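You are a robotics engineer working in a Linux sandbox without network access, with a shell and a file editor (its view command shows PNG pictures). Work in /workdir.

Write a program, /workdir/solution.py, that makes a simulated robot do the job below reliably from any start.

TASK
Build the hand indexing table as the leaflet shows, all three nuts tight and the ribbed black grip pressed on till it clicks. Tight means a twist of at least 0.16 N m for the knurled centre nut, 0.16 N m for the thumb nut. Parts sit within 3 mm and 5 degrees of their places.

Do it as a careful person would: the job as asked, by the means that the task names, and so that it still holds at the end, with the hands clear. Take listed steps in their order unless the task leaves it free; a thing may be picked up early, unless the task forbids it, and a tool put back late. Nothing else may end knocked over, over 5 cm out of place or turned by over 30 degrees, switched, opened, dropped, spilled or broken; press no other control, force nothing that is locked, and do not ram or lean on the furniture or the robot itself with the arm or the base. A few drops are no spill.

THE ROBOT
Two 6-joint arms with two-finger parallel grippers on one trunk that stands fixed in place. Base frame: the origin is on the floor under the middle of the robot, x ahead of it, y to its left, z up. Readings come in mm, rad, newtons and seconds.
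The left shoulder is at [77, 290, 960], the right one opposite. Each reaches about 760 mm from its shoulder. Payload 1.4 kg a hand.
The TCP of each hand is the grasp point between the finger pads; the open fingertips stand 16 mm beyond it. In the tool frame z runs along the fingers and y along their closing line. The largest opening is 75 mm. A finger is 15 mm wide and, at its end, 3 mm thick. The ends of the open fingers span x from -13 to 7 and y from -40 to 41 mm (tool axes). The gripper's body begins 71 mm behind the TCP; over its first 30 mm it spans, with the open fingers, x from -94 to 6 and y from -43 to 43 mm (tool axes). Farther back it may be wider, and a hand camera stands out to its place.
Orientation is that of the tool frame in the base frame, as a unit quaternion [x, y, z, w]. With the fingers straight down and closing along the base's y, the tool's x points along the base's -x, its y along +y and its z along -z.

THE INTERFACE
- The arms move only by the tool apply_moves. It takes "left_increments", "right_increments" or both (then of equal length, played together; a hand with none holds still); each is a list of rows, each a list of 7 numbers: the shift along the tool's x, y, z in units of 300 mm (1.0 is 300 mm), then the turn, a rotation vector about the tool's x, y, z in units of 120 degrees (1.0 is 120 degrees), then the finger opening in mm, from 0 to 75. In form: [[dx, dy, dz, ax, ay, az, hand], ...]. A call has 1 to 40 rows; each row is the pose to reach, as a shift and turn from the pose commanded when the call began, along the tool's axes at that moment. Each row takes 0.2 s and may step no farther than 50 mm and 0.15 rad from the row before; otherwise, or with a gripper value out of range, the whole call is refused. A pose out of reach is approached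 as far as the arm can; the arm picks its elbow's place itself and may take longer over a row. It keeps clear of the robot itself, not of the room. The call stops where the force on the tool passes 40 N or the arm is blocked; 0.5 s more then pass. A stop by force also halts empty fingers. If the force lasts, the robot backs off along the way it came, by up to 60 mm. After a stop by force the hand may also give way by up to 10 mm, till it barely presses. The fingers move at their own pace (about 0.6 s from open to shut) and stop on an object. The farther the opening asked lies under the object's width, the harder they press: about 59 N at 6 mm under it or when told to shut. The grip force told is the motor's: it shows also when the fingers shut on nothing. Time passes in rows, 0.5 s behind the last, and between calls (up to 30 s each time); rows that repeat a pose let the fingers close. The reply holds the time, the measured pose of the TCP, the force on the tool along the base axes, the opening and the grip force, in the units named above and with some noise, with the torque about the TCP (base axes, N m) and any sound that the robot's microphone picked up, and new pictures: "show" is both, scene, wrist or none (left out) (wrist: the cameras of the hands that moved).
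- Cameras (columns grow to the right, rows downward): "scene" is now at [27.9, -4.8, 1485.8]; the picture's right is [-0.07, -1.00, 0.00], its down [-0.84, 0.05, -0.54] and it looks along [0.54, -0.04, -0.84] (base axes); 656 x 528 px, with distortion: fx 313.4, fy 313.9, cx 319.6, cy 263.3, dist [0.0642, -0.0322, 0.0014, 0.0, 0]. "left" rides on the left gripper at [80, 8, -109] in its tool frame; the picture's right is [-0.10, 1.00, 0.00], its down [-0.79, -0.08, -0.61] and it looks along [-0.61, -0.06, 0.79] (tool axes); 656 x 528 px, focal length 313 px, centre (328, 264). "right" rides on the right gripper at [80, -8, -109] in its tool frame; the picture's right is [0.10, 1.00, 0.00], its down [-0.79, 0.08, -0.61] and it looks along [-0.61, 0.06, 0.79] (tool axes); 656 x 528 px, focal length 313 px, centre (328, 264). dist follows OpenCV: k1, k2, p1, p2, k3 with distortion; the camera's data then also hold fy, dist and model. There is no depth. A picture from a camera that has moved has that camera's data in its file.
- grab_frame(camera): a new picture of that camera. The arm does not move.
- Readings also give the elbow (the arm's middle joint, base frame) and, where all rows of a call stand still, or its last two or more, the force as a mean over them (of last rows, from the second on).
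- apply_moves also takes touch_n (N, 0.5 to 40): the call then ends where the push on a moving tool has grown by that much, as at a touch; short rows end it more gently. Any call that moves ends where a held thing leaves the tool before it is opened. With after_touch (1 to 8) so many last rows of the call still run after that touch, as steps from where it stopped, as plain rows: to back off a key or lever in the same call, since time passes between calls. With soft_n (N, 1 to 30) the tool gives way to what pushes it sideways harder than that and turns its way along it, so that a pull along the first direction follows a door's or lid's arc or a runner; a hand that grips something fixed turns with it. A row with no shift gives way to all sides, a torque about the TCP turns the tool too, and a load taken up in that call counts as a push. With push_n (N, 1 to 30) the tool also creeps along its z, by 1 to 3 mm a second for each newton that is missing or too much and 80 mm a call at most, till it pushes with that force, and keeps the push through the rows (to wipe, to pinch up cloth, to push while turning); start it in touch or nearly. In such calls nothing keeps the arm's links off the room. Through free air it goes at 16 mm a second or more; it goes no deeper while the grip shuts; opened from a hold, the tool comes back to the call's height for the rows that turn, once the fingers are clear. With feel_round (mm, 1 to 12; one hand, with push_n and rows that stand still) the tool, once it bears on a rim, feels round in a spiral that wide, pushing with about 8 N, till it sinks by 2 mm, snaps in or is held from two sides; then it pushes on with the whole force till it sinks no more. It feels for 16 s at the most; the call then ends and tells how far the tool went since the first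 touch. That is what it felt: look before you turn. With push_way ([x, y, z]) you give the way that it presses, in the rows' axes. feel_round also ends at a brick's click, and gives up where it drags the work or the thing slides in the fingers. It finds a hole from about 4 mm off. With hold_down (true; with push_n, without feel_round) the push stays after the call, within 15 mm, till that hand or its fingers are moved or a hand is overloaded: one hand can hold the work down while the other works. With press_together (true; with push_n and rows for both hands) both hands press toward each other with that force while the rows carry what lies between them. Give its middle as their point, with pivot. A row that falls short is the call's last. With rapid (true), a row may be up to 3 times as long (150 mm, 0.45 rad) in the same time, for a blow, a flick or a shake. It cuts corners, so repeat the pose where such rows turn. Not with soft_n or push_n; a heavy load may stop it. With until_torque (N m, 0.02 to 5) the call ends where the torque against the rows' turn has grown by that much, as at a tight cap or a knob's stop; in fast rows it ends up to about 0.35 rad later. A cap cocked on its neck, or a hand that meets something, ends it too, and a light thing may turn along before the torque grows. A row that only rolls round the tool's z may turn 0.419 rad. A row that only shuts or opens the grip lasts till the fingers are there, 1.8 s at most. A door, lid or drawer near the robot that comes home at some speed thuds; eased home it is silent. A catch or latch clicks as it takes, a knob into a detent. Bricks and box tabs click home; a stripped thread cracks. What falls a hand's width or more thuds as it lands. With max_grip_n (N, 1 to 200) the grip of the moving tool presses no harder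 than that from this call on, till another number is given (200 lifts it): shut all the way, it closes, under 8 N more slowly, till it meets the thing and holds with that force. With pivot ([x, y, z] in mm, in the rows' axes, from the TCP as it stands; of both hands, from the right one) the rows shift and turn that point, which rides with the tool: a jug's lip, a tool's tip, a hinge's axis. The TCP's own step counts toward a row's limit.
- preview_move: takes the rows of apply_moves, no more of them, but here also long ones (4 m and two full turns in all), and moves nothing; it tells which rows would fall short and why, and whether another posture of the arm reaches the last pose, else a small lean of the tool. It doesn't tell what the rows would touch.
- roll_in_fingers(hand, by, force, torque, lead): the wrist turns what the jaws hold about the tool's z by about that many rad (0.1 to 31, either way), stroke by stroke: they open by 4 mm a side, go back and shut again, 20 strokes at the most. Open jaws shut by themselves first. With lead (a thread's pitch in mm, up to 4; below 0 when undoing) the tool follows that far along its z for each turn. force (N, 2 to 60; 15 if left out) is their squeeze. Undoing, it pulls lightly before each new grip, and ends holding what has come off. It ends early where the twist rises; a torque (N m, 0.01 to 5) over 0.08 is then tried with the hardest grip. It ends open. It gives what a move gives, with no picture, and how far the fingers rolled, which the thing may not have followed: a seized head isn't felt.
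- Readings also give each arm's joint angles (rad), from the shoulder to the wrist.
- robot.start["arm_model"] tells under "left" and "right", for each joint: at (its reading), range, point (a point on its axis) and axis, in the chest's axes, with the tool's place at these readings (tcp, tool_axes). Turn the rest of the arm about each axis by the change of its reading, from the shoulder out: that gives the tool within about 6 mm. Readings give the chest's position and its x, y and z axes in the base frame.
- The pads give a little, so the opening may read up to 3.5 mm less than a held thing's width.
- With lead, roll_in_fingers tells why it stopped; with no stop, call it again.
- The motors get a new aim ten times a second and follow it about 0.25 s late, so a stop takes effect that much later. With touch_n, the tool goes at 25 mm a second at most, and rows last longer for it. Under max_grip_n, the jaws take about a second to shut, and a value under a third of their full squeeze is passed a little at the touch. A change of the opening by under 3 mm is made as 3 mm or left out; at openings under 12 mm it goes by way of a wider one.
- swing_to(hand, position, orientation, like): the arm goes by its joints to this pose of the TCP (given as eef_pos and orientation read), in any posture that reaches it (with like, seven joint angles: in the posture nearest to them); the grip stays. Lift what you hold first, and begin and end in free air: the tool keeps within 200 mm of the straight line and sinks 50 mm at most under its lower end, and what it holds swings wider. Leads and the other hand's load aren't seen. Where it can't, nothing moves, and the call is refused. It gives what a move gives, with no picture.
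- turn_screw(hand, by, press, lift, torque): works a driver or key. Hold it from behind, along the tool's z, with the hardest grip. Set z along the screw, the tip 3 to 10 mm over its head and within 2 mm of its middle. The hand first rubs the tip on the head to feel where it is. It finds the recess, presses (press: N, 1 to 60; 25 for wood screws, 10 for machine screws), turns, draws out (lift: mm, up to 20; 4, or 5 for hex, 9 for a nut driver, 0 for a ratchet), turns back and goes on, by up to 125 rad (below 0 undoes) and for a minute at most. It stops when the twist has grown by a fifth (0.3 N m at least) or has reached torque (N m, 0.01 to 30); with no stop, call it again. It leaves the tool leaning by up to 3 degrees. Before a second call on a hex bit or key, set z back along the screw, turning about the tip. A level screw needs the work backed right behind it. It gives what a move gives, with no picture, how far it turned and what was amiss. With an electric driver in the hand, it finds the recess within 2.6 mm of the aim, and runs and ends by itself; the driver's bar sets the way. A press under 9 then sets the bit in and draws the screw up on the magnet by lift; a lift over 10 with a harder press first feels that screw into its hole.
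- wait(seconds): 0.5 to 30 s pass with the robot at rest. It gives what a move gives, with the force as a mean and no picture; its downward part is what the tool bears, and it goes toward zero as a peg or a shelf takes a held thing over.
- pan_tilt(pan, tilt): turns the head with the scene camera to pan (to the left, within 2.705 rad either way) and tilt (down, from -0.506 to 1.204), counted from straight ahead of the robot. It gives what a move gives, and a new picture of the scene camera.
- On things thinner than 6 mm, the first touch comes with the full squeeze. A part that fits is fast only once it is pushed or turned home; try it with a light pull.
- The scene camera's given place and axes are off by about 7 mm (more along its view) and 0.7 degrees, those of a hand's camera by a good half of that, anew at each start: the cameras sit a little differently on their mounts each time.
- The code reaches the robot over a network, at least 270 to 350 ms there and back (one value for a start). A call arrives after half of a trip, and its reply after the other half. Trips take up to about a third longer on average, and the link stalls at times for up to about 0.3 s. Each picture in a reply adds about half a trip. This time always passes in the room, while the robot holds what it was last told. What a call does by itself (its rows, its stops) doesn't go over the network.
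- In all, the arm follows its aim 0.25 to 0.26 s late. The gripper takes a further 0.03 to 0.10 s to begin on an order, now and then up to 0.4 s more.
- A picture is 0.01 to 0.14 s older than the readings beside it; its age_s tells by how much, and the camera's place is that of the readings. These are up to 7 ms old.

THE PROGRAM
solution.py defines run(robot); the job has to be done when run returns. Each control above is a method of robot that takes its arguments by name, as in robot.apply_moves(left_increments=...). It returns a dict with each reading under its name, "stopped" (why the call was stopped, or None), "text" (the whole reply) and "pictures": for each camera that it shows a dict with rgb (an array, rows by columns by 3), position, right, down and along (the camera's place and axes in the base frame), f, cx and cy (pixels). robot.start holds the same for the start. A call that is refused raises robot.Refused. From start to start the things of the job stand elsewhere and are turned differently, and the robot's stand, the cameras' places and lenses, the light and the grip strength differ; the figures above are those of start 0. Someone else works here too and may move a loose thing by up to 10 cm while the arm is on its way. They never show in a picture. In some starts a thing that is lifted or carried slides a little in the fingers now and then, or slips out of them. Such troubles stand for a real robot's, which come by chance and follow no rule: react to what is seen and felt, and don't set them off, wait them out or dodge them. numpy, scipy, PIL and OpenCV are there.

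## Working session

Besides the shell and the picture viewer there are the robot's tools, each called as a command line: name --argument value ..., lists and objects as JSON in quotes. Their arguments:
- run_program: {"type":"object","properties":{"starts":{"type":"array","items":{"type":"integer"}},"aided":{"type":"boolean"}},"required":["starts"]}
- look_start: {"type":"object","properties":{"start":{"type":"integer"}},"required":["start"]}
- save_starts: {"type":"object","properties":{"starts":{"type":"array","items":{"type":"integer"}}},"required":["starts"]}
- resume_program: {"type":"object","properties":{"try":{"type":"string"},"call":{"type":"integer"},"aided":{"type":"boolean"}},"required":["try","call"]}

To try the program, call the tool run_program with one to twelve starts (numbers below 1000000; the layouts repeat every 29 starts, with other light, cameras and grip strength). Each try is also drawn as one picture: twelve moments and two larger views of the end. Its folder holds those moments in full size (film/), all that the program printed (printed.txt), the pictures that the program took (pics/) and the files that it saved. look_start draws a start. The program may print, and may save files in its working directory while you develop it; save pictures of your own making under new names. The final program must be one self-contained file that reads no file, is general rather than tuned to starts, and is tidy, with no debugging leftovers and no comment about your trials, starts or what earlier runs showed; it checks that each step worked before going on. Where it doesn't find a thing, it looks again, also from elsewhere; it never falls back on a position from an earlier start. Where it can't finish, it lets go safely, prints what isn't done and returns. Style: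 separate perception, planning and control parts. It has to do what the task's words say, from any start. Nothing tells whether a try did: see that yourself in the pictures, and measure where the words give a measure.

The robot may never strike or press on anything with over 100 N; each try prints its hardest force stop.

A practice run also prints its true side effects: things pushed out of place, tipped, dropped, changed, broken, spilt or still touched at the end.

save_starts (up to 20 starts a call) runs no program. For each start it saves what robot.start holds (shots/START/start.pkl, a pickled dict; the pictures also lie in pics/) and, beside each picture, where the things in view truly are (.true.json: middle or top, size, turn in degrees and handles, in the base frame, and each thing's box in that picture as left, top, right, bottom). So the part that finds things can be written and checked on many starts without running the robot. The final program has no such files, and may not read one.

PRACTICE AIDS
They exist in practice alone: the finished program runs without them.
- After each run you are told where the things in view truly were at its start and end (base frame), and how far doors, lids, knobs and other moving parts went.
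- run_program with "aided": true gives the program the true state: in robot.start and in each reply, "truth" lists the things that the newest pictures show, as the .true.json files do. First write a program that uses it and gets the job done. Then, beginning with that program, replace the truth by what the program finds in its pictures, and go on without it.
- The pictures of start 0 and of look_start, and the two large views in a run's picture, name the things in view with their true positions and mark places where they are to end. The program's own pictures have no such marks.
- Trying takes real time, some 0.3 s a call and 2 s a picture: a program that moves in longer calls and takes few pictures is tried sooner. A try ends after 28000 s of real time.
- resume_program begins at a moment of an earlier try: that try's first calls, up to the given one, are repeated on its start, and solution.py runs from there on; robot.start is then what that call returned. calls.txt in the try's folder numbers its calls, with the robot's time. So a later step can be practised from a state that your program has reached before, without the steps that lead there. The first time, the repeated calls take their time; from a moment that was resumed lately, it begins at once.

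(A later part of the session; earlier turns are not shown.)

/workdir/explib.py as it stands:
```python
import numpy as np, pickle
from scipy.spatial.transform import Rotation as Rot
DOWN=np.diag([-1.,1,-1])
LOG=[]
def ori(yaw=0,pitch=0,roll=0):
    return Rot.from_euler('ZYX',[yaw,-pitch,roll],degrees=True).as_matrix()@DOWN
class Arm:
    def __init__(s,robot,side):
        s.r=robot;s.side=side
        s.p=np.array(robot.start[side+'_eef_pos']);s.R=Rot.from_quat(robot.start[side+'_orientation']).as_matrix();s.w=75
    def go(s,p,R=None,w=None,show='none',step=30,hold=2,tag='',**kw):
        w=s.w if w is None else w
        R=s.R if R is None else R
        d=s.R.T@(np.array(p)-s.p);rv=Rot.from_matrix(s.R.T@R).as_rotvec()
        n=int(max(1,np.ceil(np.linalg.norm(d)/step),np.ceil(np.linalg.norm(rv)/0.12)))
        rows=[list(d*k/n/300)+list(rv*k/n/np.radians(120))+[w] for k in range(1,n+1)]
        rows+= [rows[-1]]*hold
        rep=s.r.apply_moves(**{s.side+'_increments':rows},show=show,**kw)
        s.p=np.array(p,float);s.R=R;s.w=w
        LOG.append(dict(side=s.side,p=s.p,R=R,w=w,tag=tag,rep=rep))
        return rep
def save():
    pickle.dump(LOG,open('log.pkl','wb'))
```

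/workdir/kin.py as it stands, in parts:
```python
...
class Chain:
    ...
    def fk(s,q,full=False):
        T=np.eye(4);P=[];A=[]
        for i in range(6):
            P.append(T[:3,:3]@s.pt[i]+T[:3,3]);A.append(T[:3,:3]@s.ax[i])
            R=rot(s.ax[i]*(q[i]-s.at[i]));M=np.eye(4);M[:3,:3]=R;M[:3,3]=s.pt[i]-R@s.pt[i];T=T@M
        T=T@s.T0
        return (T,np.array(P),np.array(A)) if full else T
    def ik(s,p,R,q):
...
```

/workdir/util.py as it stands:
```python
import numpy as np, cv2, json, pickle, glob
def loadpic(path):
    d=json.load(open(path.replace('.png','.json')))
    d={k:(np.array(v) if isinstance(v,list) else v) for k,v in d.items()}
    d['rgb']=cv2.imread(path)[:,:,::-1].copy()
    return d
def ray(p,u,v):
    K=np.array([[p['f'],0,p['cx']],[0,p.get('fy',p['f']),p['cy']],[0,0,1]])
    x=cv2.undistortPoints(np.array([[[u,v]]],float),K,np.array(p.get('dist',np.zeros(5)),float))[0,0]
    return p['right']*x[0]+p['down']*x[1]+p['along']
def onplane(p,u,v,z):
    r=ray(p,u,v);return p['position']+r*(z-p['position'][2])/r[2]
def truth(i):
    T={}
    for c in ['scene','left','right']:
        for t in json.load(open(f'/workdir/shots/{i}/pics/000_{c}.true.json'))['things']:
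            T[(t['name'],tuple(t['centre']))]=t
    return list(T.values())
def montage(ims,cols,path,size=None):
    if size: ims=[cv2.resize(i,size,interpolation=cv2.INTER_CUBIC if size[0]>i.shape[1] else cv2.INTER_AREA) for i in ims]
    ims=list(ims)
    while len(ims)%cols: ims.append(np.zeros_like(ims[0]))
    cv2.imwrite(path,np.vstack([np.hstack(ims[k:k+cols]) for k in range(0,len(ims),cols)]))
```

View /workdir/pics/l.png

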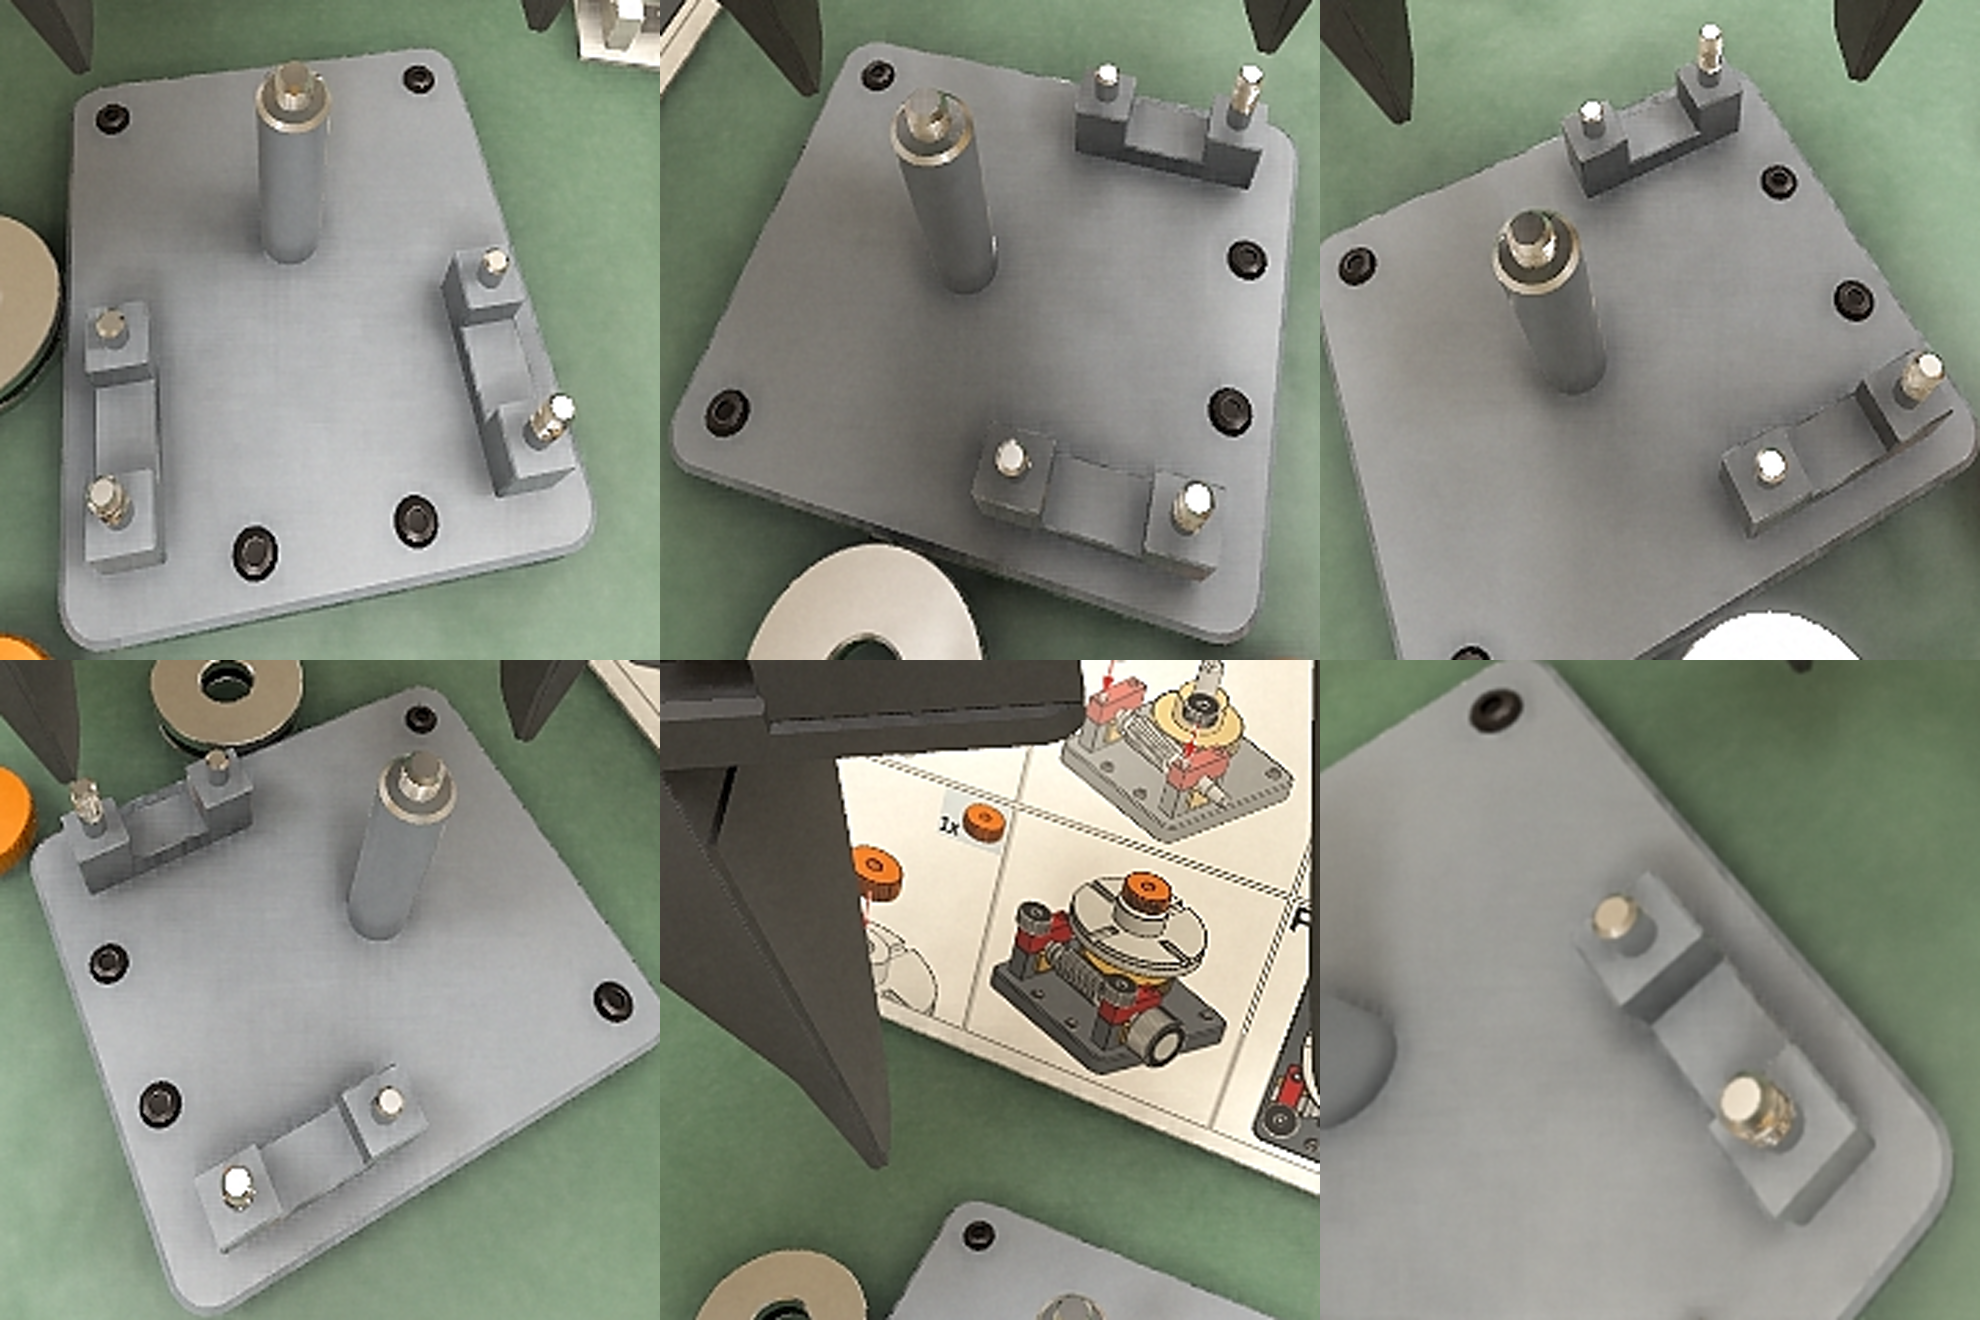

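```bash
cd /workdir; cat > v.py <<'E'
from util import *;from kin import *
from scipy.optimize import least_squares
np.set_printoptions(suppress=True,precision=2,linewidth=150)
L=pickle.load(open('runs/004_start17/log.pkl','rb'))
P=[e['rep']['pictures'][e['side']] for e in L if e['tag']=='base']
V={0:((215,288),(0,0),dict(FL=(113,118),FR=(419,78),NL=(255,552),NR=(416,521),S=(293,76),pL=(110,324),pR=(495,261),sL=(104,494),sR=(562,407))),
3:((190,280),(660,0),dict(FR=(878,74),FL=(727,413),NR=(1247,260),NL=(1230,412),S=(925,105),pR=(1107,74),sR=(1251,76),pL=(1010,456),sL=(1196,498))),
4:((215,270),(1320,0),dict(FR=(1357,266),NR=(1779,182),NL=(1854,300),S=(1528,228),pR=(1591,110),sR=(1711,35),pL=(1771,465),sL=(1928,367))),
5:((220,270),(0,660),dict(FL=(421,719),FR=(613,1001),NL=(109,963),NR=(160,1104),S=(424,766),pL=(218,760),sL=(86,790),pR=(390,1100),sR=(237,1181)))}
def model(m):
    fx,fy,nx,ny,sz,px,py,pz,sx,z2=m
    return dict(FL=(fx,fy,0),FR=(fx,-fy,0),NL=(nx,ny,0),NR=(nx,-ny,0),S=(0,0,sz),pL=(px,py,pz),pR=(px,-py,pz),sL=(sx,py,z2),sR=(sx,-py,z2))
def res(x):
    M=model(x[:10]);r=[]
    for j,(k,(o,mo,pts)) in enumerate(V.items()):
        p=P[k];d=x[14+6*j:20+6*j];R=rot(d[3:]/57.3)@np.c_[p['right'],p['down'],p['along']];c=p['position']+d[:3]
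        for n,uv in pts.items():
            u=655-(o[0]+(uv[0]-mo[0]+.5)/2.75-.5);v=527-(o[1]+(uv[1]-mo[1]+.5)/2.75-.5)
            X=R.T@(rot([0,0,x[13]])@M[n]+x[10:13]-c)
            r+=[(X[0]/X[2]*p['f']+327.5-u)/.3,(X[1]/X[2]*p['f']+263.5-v)/.3]
        r+=list(d[:3]/4)+list(d[3:]/3)
    r.append((x[12]-754)/1)
    return r
x=np.r_[45,45,-75,17,80,-25,45,35,-60,50,450,27,754,0,np.zeros(24)]
s=least_squares(res,x);print(s.x[:14],s.cost);print(s.x[14:].reshape(-1,6))
for k in V: print([e for e in L if e['tag']=='base'][k]['rep']['left_joint angles'])
E
python3 v.py
```

```text
[ 43.17  47.13 -69.05  18.    78.93 -26.52  44.    31.39 -60.53  43.13 461.41  28.4  754.     0.08] 26.112020990724886
[[ 2.07  1.28 -0.58 -1.34 -3.05  0.7 ]
 [-0.16  0.05 -3.88 -1.6  -2.67  0.94]
 [ 0.73 -0.96 -0.97 -2.2  -2.49  1.01]
 [-2.64 -0.37  5.49 -1.31 -2.47  0.58]]
[0.567, 1.105, 0.0, 0.552, 1.466, 1.574, 0.564]
[0.682, 1.112, 0.0, 0.581, 1.452, 1.571, -0.471]
[0.735, 0.918, 0.0, 0.948, 1.281, 1.571, -1.117]
[0.518, 0.744, 0.0, 1.257, 1.147, 1.571, 1.789]
```

```bash
cd /workdir; cat > v.py <<'E'
from util import *
L=pickle.load(open('runs/004_start17/log.pkl','rb'))
T=truth(17)
P=[e['rep']['pictures'][e['side']] for e in L if e['tag']]
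c=[]
for name,n in (('thrust bearing',2),('worm wheel',2),('slotted face plate',2),('knurled centre nut',1),('thumb nut',1),('half shell',3),('worm shaft',1)):
    cand=[]
    for t in T:
        if t['name']!=name: continue
        for p in P:
            X=np.array([p['right'],p['down'],p['along']])@(np.array(t['centre'])-p['position'])
            u,v=X[:2]/X[2]*313.4+[328,264];r=max(t['size'])*.75/X[2]*313.4+12
            if X[2]>0 and r*.6<u<656-r*.6 and r*.7<v<300 and (v+r*.6<215 or abs(u-330)<60 or abs(u-330)>170): cand.append((-r,u,v,p))
    cand.sort(key=lambda a:a[0])
    for r,u,v,p in cand[:2*n:2]:
        c.append(cv2.getRectSubPix(p['rgb'],(int(-2*r),int(-2*r)),(u,v))[::-1,::-1,::-1])
montage(c,4,'pics/l.png',(480,480))
E
python3 v.py
```

```text
(no output)
```

View /workdir/pics/l.png

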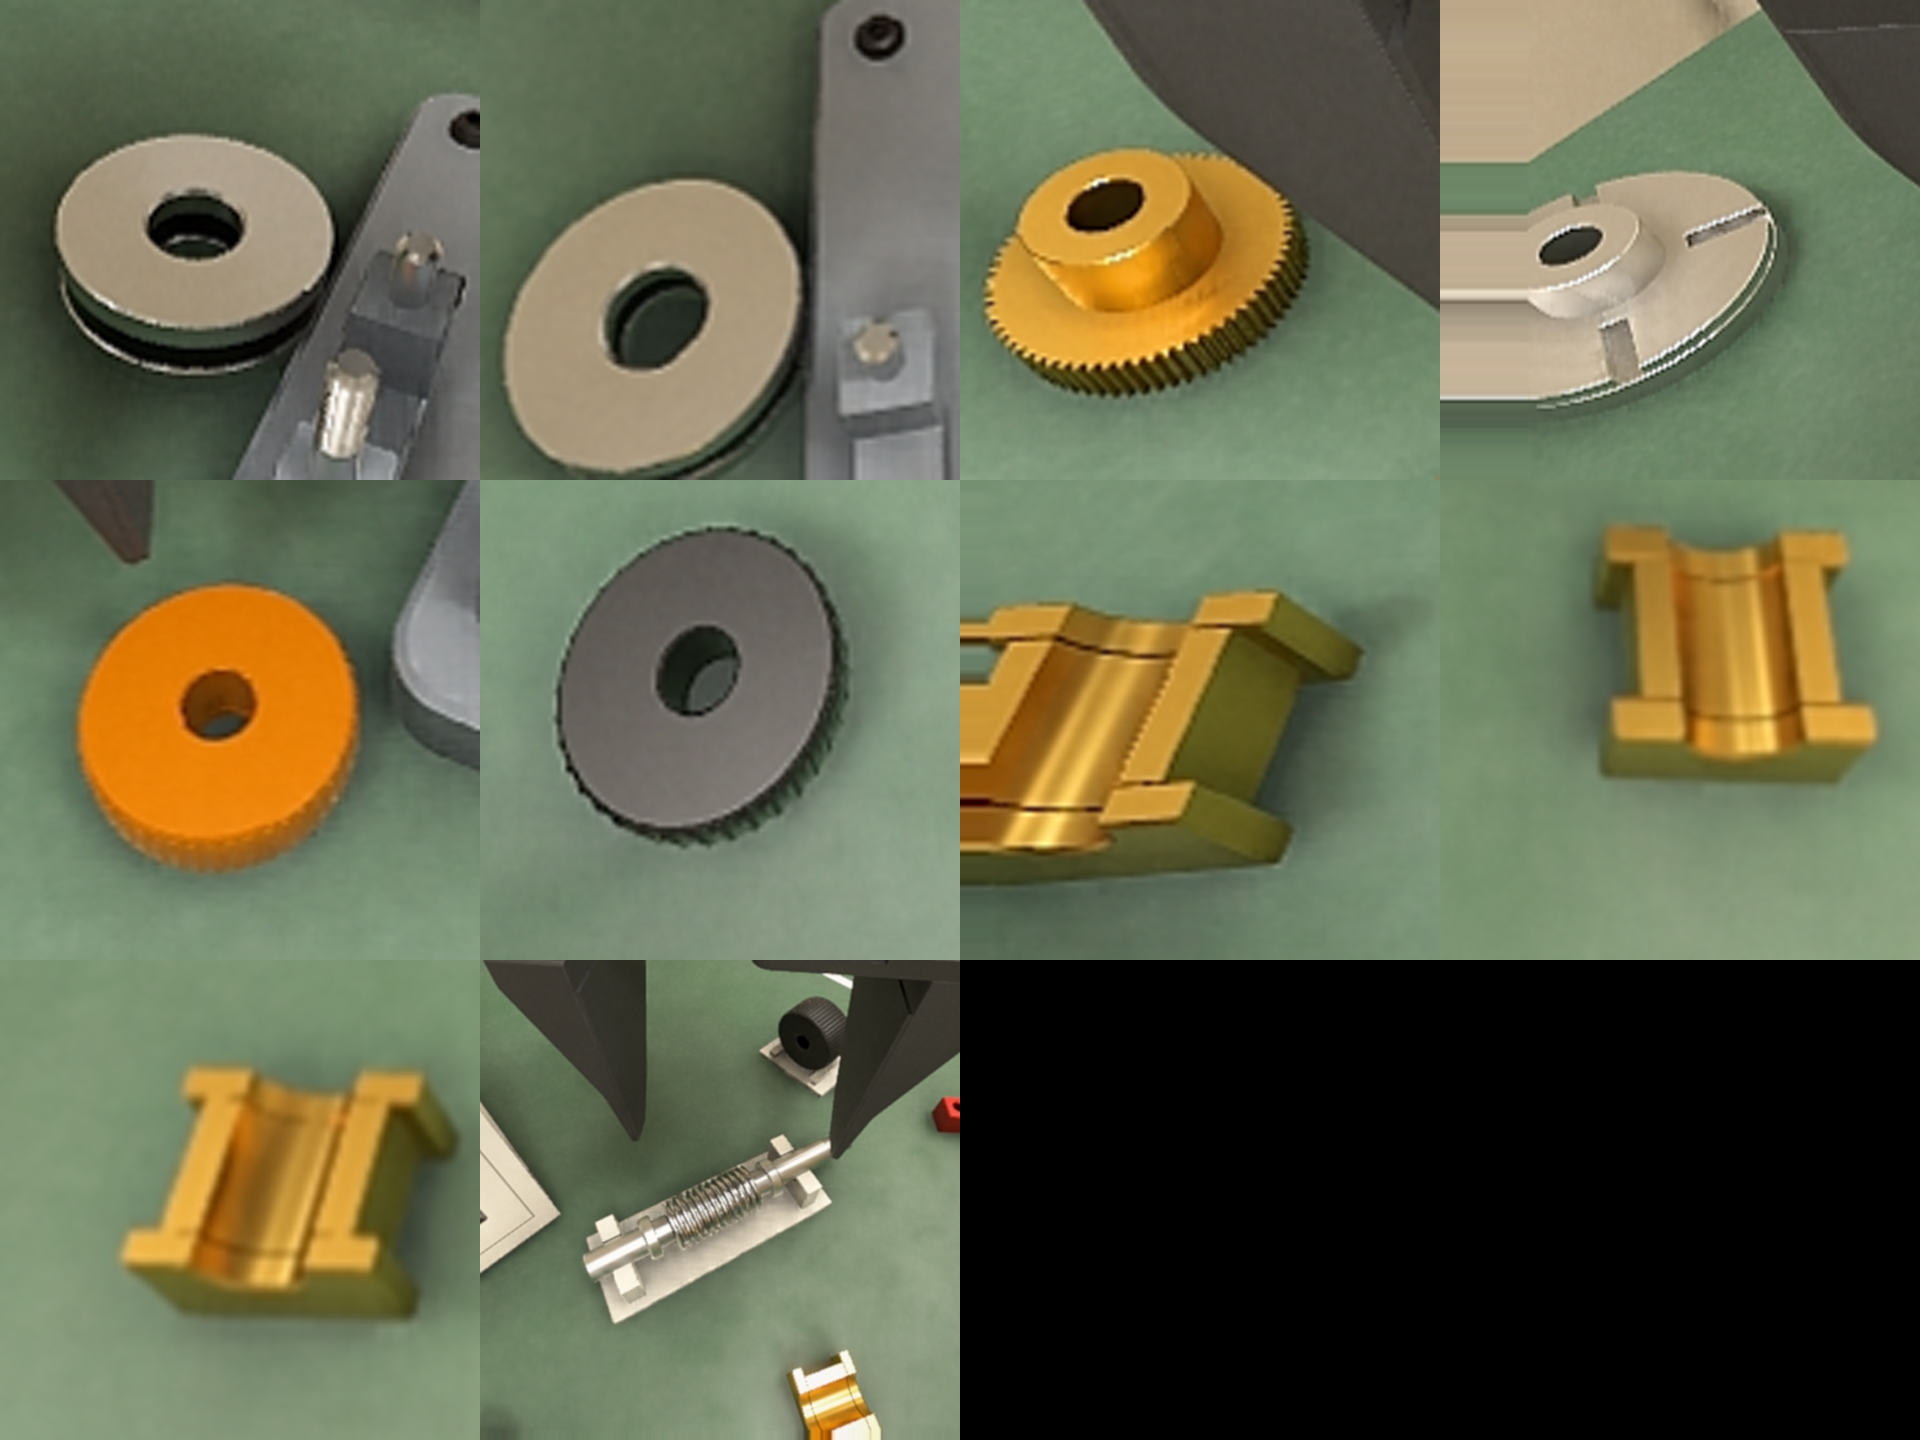

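```bash
cd /workdir; cat > v.py <<'E'
from util import *;from kin import *
np.set_printoptions(suppress=True,precision=2,linewidth=150)
d=pickle.load(open('shots/17/start.pkl','rb'))
C={s:Chain(d['arm_model'][s]) for s in('left','right')}
for run,sel in (('004',[1,2,3,0,35,36,37,38]),):
  L=pickle.load(open(f'runs/{run}_start17/log.pkl','rb'))
  last={s:C[s].at for s in C}
  for i,e in enumerate(L):
    s=e['side'];r=e['rep'];c=C[s];q=np.array(r[s+'_joint angles'])[c.ix]
    qc,_=c.ik(e['p'],e['R'],q)
    if i in sel or i==34: print(i,s,np.degrees(q-qc),np.degrees(q-last[s]))
    last[s]=q
E
python3 v.py
```

```text
0 right [ 0.22 -0.38  0.47 -0.29  0.42  0.21] [-59.19  -6.9    7.47  -0.79   0.72 -58.89]
1 left [-0.09 -0.29  0.26 -0.12  0.18 -0.32] [  3.36  30.57 -17.01 -14.5   -0.09   3.33]
2 left [-0.1  -0.51 -0.61  0.05  0.19 -0.28] [  0.57  20.34 -31.86  10.6    0.     0.63]
3 left [ 0.11  0.7  -0.53  0.31  0.13 -0.38] [-2.01 -8.31 18.16 -8.31 -0.06 27.67]
34 right [-0.16 -0.4   0.43 -0.34 -0.21 -0.23] [  8.08  48.87 -72.88  23.61  -0.11   8.31]
35 right [ 0.1  -0.81  0.49 -0.06 -0.21  0.09] [-0.06  3.95  2.41 -6.42  0.    0.  ]
36 right [-0.13  0.05  0.44 -0.29  0.02  0.39] [  5.67  -4.35  10.2   -5.27   0.23 -53.8 ]
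37 right [ 0.08  0.76 -0.78  0.55  0.02 -0.42] [-9.68 -6.25 12.2  -5.61  0.   99.29]
38 right [-0.16 -0.41  0.21 -0.12  0.02  0.17] [  4.07   6.65 -25.04  17.53   0.   -45.09]
```

```bash
mkdir -p /workdir/src; cd /workdir; cat > src/a_geometry.py <<'E'
import cv2
import numpy as np
from scipy.spatial import ConvexHull
from scipy.spatial.transform import Rotation

DEG = np.pi / 180
X, Y, Z = np.eye(3)


# ======================================================================================
# Geometry: poses are 4 x 4 matrices in mm; a twist is [shift, rotation vector]
# ======================================================================================

def unit(v):
    return v / np.maximum(np.linalg.norm(v, axis=-1, keepdims=True), 1e-12)


def rot(vector):
    return cv2.Rodrigues(np.asarray(vector, float).reshape(3, 1))[0]


def rotvec(R):
    return Rotation.from_matrix(R).as_rotvec()


def pose(p=(0, 0, 0), R=None):
    T = np.eye(4)
    T[:3, 3] = p
    if R is not None:
        T[:3, :3] = R
    return T


def flat(x, y, z, yaw=0.0):
    return pose((x, y, z), rot(Z * yaw))


def inv(T):
    return pose(-T[:3, :3].T @ T[:3, 3], T[:3, :3].T)


def carry(T, points):
    return np.asarray(points, float) @ T[:3, :3].T + T[:3, 3]


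def shifted(T, by):
    return pose(by) @ T


def from_twist(twist):
    return pose(twist[:3], rot(twist[3:]))


def to_twist(T):
    return np.r_[T[:3, 3], rotvec(T[:3, :3])]


def heading(T):
    return np.arctan2(T[1, 0], T[0, 0])


def wrap(angle, period=2 * np.pi):
    return (angle + period / 2) % period - period / 2


class Solid:
    """A convex body given by its corners, with its faces and points along its edges."""

    def __init__(self, corners, colour, sharp=25 * DEG, spacing=1.2):
        self.corners, self.colour = np.asarray(corners, float), colour
        hull = ConvexHull(self.corners)
        self.planes = np.unique(hull.equations.round(5), axis=0)
        rows = []
        for face, (triangle, neighbours) in enumerate(zip(hull.simplices, hull.neighbors)):
            for k, other in enumerate(neighbours):
                n1, n2 = hull.equations[face, :3], hull.equations[other, :3]
                if other < face or n1 @ n2 > 0.99999:
                    continue
                a, b = self.corners[np.delete(triangle, k)]
                count = max(1, round(np.linalg.norm(b - a) / spacing))
                for s in (np.arange(count) + 0.5) / count:
                    rows.append(np.r_[a + s * (b - a), unit(b - a), n1, n2, n1 @ n2 < np.cos(sharp)])
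        self.edges = np.array(rows)


def ring(radius, count=None):
    count = count or int(np.clip(4 * round(radius * 0.7), 16, 64))
    angles = (np.arange(count) + 0.5) * 2 * np.pi / count
    return radius / np.cos(np.pi / count) ** 0.8 * np.c_[np.cos(angles), np.sin(angles)]


def box(xs, ys, zs, colour):
    return Solid([(x, y, z) for x in xs for y in ys for z in zs], colour)


def rod(radius, span, colour, at=(0, 0), axis=2):
    """A cylinder along a coordinate axis; at gives its other two coordinates."""
    return Solid(np.vstack([np.insert(ring(radius) + at, axis, end, axis=1) for end in span]), colour)


def hole(radius, centre, normal):
    """The rim of a round opening, as edge points."""
    normal = np.asarray(normal, float)
    u = unit(np.cross(normal, X if abs(normal[0]) < 0.9 else Y))
    spokes = unit(ring(radius, int(max(16, 5 * radius))) @ np.array([u, np.cross(normal, u)]))
    normals = np.tile(normal, (len(spokes), 1))
    return np.c_[centre + radius * spokes, np.cross(normal, spokes), normals, normals, np.ones(len(spokes))]


def line(a, b, normal, spacing=1.2):
    """A straight edge drawn on a face, as edge points."""
    a, b = np.asarray(a, float), np.asarray(b, float)
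    count = max(1, round(np.linalg.norm(b - a) / spacing))
    return np.array([np.r_[a + s * (b - a), unit(b - a), normal, normal, 1] for s in (np.arange(count) + 0.5) / count])


class Shape:
    """A rigid thing made of convex solids; marks are further edges, plain solids show none."""

    def __init__(self, solids, marks=(), plain=()):
        self.solids = list(solids) + list(plain)
        self.planes = np.vstack([s.planes for s in self.solids])
        self.starts = np.cumsum([0] + [len(s.planes) for s in self.solids[:-1]])
        self.corners = np.vstack([s.corners for s in self.solids])
        self.colours = np.array([s.colour for s in self.solids])
        edges = np.vstack([s.edges for s in solids] + list(marks) + [np.zeros((0, 13))])
        p, n1, n2 = edges[:, :3], edges[:, 6:9], edges[:, 9:12]
        a, b, c = (self.distance(p + 0.05 * d) < 0 for d in (n1 - n2, n2 - n1, n1 + n2))
        seam = (edges[:, 12] > 0) & (np.abs((n1 * n2).sum(1)) < 0.9) & (a.astype(int) + b + c != 0)
        seam &= ~(c & (a != b))
        self.edges = edges[~seam & (self.distance(p) > -0.15)]

    def distance(self, points):
        """About how far points lie outside the shape; negative inside."""
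        heights = points @ self.planes[:, :3].T + self.planes[:, 3]
        return np.maximum.reduceat(heights, self.starts, axis=1).min(1)

    def cast(self, origin, rays):
        """For each ray the multiple of it at which it enters the shape, and the solid hit."""
        slope = (rays @ self.planes[:, :3].T).astype(np.float32)
        slope[slope == 0] = 1e-9
        t = -(self.planes[:, :3] @ origin + self.planes[:, 3]).astype(np.float32) / slope
        enter = np.maximum.reduceat(np.where(slope < 0, t, -np.inf), self.starts, axis=1)
        leave = np.minimum.reduceat(np.where(slope > 0, t, np.inf), self.starts, axis=1)
        enter = np.where((enter < leave) & (enter > 0), enter, np.inf)
        return enter.min(1), enter.argmin(1)
E
cat > exp1.py <<'E'
import numpy as np, pickle
from kin import *
from explib import *
class Arm2(Arm):
    def __init__(s,robot,side):
        super().__init__(robot,side);s.c=Chain(robot.start['arm_model'][side]);s.q=s.c.at.copy()
    def ok(s,p,R):
        q,e=s.c.ik(np.array(p,float),R,s.q)
        return e<1 and np.all(q>s.c.rng[:,0]+.04) and np.all(q<s.c.rng[:,1]-.04),q
    def to(s,p,R,tag='',show='none',w=None):
        ok,q=s.ok(p,R)
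        if not ok: return None
        n=int(np.ceil(np.abs(q-s.q).max()/0.07))+1
        Ts=[s.c.fk(s.q+(q-s.q)*k/n) for k in range(1,n+1)]
        Ts[-1][:3,:3]=R;Ts[-1][:3,3]=p
        return s.rows(Ts+[Ts[-1]]*2,q,tag,show,w)
    def rows(s,Ts,q,tag='',show='none',w=None):
        w=s.w if w is None else w
        for k in range(0,len(Ts),40):
            part=Ts[k:k+40]
            rows=[list(s.R.T@(T[:3,3]-s.p)/300)+list(Rot.from_matrix(s.R.T@T[:3,:3]).as_rotvec()/np.radians(120))+[w] for T in part]
            rep=s.r.apply_moves(**{s.side+'_increments':rows},show=show if k+40>=len(Ts) else 'none')
            s.p=part[-1][:3,3].copy();s.R=part[-1][:3,:3].copy()
            if rep['stopped'] or any('reach' in k for k in rep): print('TROUBLE',tag,rep['stopped'],[v for k,v in rep.items() if 'reach' in k])
        s.q=q;s.w=w
        LOG.append(dict(side=s.side,p=s.p,R=s.R,w=w,tag=tag,rep=rep,q=q))
        return rep
def run(robot):
    A={s:Arm2(robot,s) for s in ('left','right')};L=A['left'];R=A['right']
    rng=np.random.default_rng(0)
    R.to([280,-450,980],ori(0))
    B=np.array([445,28,755])
    for a,sg in ((L,1),(R,-1)):
        a.to([350,sg*100,920],ori(0))
        n=0
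        while n<22:
            yaw=-sg*rng.uniform(-60,130);lean=rng.uniform(-10,40);ld=np.radians(-sg*rng.uniform(0,70))
            Rm=rot(np.radians(lean)*np.array([np.sin(ld),-np.cos(ld),0]))@ori(yaw)
            d=Rm@np.array([-0.3,0,.95]);cam=B-d*rng.uniform(200,260)+rng.normal(0,12,3)
            p=cam-Rm@[80,0,-109]
            if p[2]<862 or p[0]>480 or cam[2]<900: continue
            if not a.ok(p,Rm)[0]: continue
            q=a.ok(p,Rm)[1]
            if min(a.c.fk(a.q+(q-a.q)*k/10)[2,3] for k in range(11))<860: continue
            a.to(p,Rm,'base','wrist');n+=1
        a.to([280,sg*300,950],ori(0))
        for w in (75,60,45,30,15,0):
            a.to([280,sg*300,950],ori(0,25),'fingers','wrist',w=w)
        a.to([280,sg*300,950],ori(0,25),w=75)
        # fine positioning
        a.to([330,sg*200,900],ori(0,10),'fine0')
        q0=a.q.copy()
        for k in range(6):
            dq=rng.normal(0,.01,6);q=q0+dq
            Ts=[a.c.fk(q)]*3
            a.rows(Ts,q,'plain')
            amp=np.radians([.3,1.1,1.1,.6,.5,.7])
            Ts=[a.c.fk(q+amp*(-1)**(j//2)*(1-(j//2)/6)) for j in range(12)]+[a.c.fk(q)]*2
            a.rows(Ts,q,'dither')
        for j in range(6):
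            for k in list(range(1,5))+list(range(3,-4,-1)):
                q=q0.copy();q[j]+=np.radians(.3)*k
                if sg>0: a.rows([a.c.fk(q)]*2,q,f'step{j}')
        a.to([280,sg*450,980],ori(0))
    # the right camera looks at the left gripper
    L.to([330,60,930],ori(0),w=40)
    for yaw in (0,-45,-90,-130,45):
        if L.to([330,60,930],ori(yaw),w=40) is None: continue
        R.to([300,-110,900],ori(90,55),'other','wrist')
    L.to([280,450,980],ori(0),w=75);R.to([280,-450,980],ori(0),'scene','scene')
    save()
E
(cat kin.py explib.py; grep -v '^from kin\|^from explib' exp1.py) > solution.py
```

```text
(no output)
```

run_program --starts '[17]'

```text
start 17: the program ran to its end; ended at 472 s after 171 calls; force stops 0; side effects: none; picture: runs/005_start17/film.png
truly, at the start (base frame, mm): thrust bearing middle [449.0, 108.0, 748.0], turned 26.0 degrees; worm wheel middle [307.0, 206.0, 755.0], turned -14.0 degrees; slotted face plate middle [436.0, 309.0, 753.0], turned -122.0 degrees; worm shaft middle [505.0, -152.0, 760.0], turned -15.0 degrees; half shell middle [428.0, -123.0, 748.0], turned -119.0 degrees; saddle clamp middle [306.0, -306.0, 748.0], turned 19.0 degrees; half shell middle [225.0, 30.0, 748.0], turned -153.0 degrees; saddle clamp middle [439.0, -290.0, 748.0], turned -49.0 degrees; thumb nut middle [299.0, 23.0, 747.0], turned -62.0 degrees; thumb nut middle [240.0, -60.0, 747.0], turned -111.0 degrees; knurled centre nut middle [365.0, 98.0, 747.0], turned 123.0 degrees; ribbed hand grip middle [541.0, -263.0, 764.0], turned -93.0 degrees; worm holder middle [508.0, -143.0, 751.0], turned -108.0 degrees; knob holder middle [540.0, -264.0, 744.0], turned -93.0 degrees; sample gear middle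 [355.0, -438.0, 749.0], turned -90.0 degrees; hand table leaflet middle [667.0, 112.0, 873.0], turned -92.0 degrees
truly, at the end (base frame, mm): thrust bearing middle [449.0, 108.0, 748.0], turned 26.0 degrees; worm wheel middle [307.0, 206.0, 755.0], turned -14.0 degrees; slotted face plate middle [436.0, 309.0, 753.0], turned -122.0 degrees; worm shaft middle [505.0, -152.0, 760.0], turned -15.0 degrees; half shell middle [428.0, -123.0, 748.0], turned -119.0 degrees; saddle clamp middle [306.0, -306.0, 748.0], turned 19.0 degrees; half shell middle [225.0, 30.0, 748.0], turned -153.0 degrees; saddle clamp middle [439.0, -290.0, 748.0], turned -49.0 degrees; thumb nut middle [299.0, 23.0, 747.0], turned -62.0 degrees; thumb nut middle [240.0, -60.0, 747.0], turned -111.0 degrees; knurled centre nut middle [365.0, 98.0, 747.0], turned 123.0 degrees; ribbed hand grip middle [541.0, -263.0, 764.0], turned -93.0 degrees; sample gear middle [355.0, -438.0, 749.0], turned -90.0 degrees; brown sample mailer left inner wall middle [350.0, -537.0, 741.0], turned to 0.0 degrees (shut 90.0, open 0.0); brown sample mailer left wall top middle [350.0, -570.0, 741.0], turned to 0.0 degrees (shut 90.0, open 0.0); brown sample mailer left front ear middle [264.0, -613.0, 741.0], turned to -0.0 degrees (shut 90.0, open 0.0)
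truly, parts that move: brown sample mailer left inner wall turns from 90 (shut) to 0 (open) degrees: 0 at the start, 0 to 0 on the way, 0 at the end; brown sample mailer left wall top turns from 90 (shut) to 0 (open) degrees: 0 at the start, 0 to 0 on the way, 0 at the end; brown sample mailer left outer wall turns from 90 (shut) to 0 (open) degrees: -0 at the start, -0 to -0 on the way, -0 at the end; brown sample mailer left front ear turns from 90 (shut) to 0 (open) degrees: -0 at the start, -0 to -0 on the way, -0 at the end
```

```bash
cd /workdir; cat > v.py <<'E'
from util import *;from kin import *
np.set_printoptions(suppress=True,precision=2,linewidth=150)
d=pickle.load(open('shots/17/start.pkl','rb'))
C={s:Chain(d['arm_model'][s]) for s in('left','right')}
L=pickle.load(open(f'runs/005_start17/log.pkl','rb'))
st={}
for i,e in enumerate(L):
    s=e['side'];r=e['rep'];c=C[s];q=np.array(r[s+'_joint angles'])[c.ix]
    if e['tag'] in('plain','dither') and s=='left': print(s,e['tag'],np.degrees(q-e['q']),r[s+'_eef_pos']-e['p'])
    if e['tag']=='fine0': q0=e['q']
    if e['tag'].startswith('step'): j=int(e['tag'][4]);st.setdefault(j,[]).append(np.degrees(q[j]-q0[j]))
print([.3,.6,.9,1.2,.9,.6,.3,0,-.3,-.6,-.9])
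for j in st: print(j,np.array(st[j]))
ims=[e['rep']['pictures'][e['side']]['rgb'][::-1,::-1,::-1] for e in L if e['tag']=='other']
f=[e['rep']['pictures'][e['side']]['rgb'][::-1,::-1,::-1] for e in L if e['tag']=='fingers']
ims=[(255*(i/255)**.6).astype(np.uint8) for i in ims+[f[0],f[3],f[5],f[11]]]
montage(ims,3,'pics/l.png')
E
python3 v.py
```

```text
left plain [-0.15  0.25  0.24  0.3   0.12 -0.16] [-2.21  2.04 -2.13]
left dither [ 0.08 -0.15  0.06  0.07  0.12  0.12] [-0.81  0.44  0.27]
left plain [ 0.06 -0.32  0.39  0.13 -0.46  0.07] [-2.66 -0.18 -0.19]
left dither [ 0.06 -0.14  0.1   0.13  0.06  0.07] [-0.66  0.12  0.11]
left plain [ 0.2  -0.49 -0.07 -0.24 -0.12 -0.14] [ 1.29 -1.65  2.35]
left dither [-0.08 -0.09 -0.18  0.16 -0.06 -0.03] [0.19 0.15 0.85]
left plain [-0.22  0.15  0.28  0.28  0.1   0.09] [-2.3   1.95 -2.05]
left dither [ 0.01 -0.14  0.11  0.17 -0.02  0.03] [-0.8   0.15  0.45]
left plain [ 0.03 -0.19  0.07  0.22  0.26 -0.18] [-0.76  1.16  0.37]
left dither [-0.08 -0.07  0.07  0.1   0.09 -0.06] [-0.46  0.86  0.07]
left plain [-0.38 -0.34 -0.19 -0.19 -0.43 -0.02] [ 2.79 -0.61  2.73]
left dither [-0.15 -0.06 -0.02  0.21 -0.03 -0.08] [-0.51  0.59  0.43]
[0.3, 0.6, 0.9, 1.2, 0.9, 0.6, 0.3, 0, -0.3, -0.6, -0.9]
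0 [ 0.34  0.45  0.63  0.86  0.91  0.74  0.51  0.34 -0.06 -0.58 -0.69]
1 [ 0.01  0.29  0.69  0.69  0.69  0.69  0.69  0.58 -0.34 -0.34 -0.62]
2 [ 0.32  0.66  0.83  1.35  1.35  0.95  0.32  0.15  0.03 -0.66 -0.77]
3 [ 0.09  0.72  0.6   1.12  1.12  0.72  0.72  0.49 -0.31 -0.48 -0.48]
4 [ 0.09  0.32  0.49  0.89  0.78  0.78  0.32  0.32 -0.08 -0.08 -0.48]
5 [ 0.21  0.5   0.78  1.13  1.01  1.01  0.61  0.21 -0.08 -0.08 -0.42]
```

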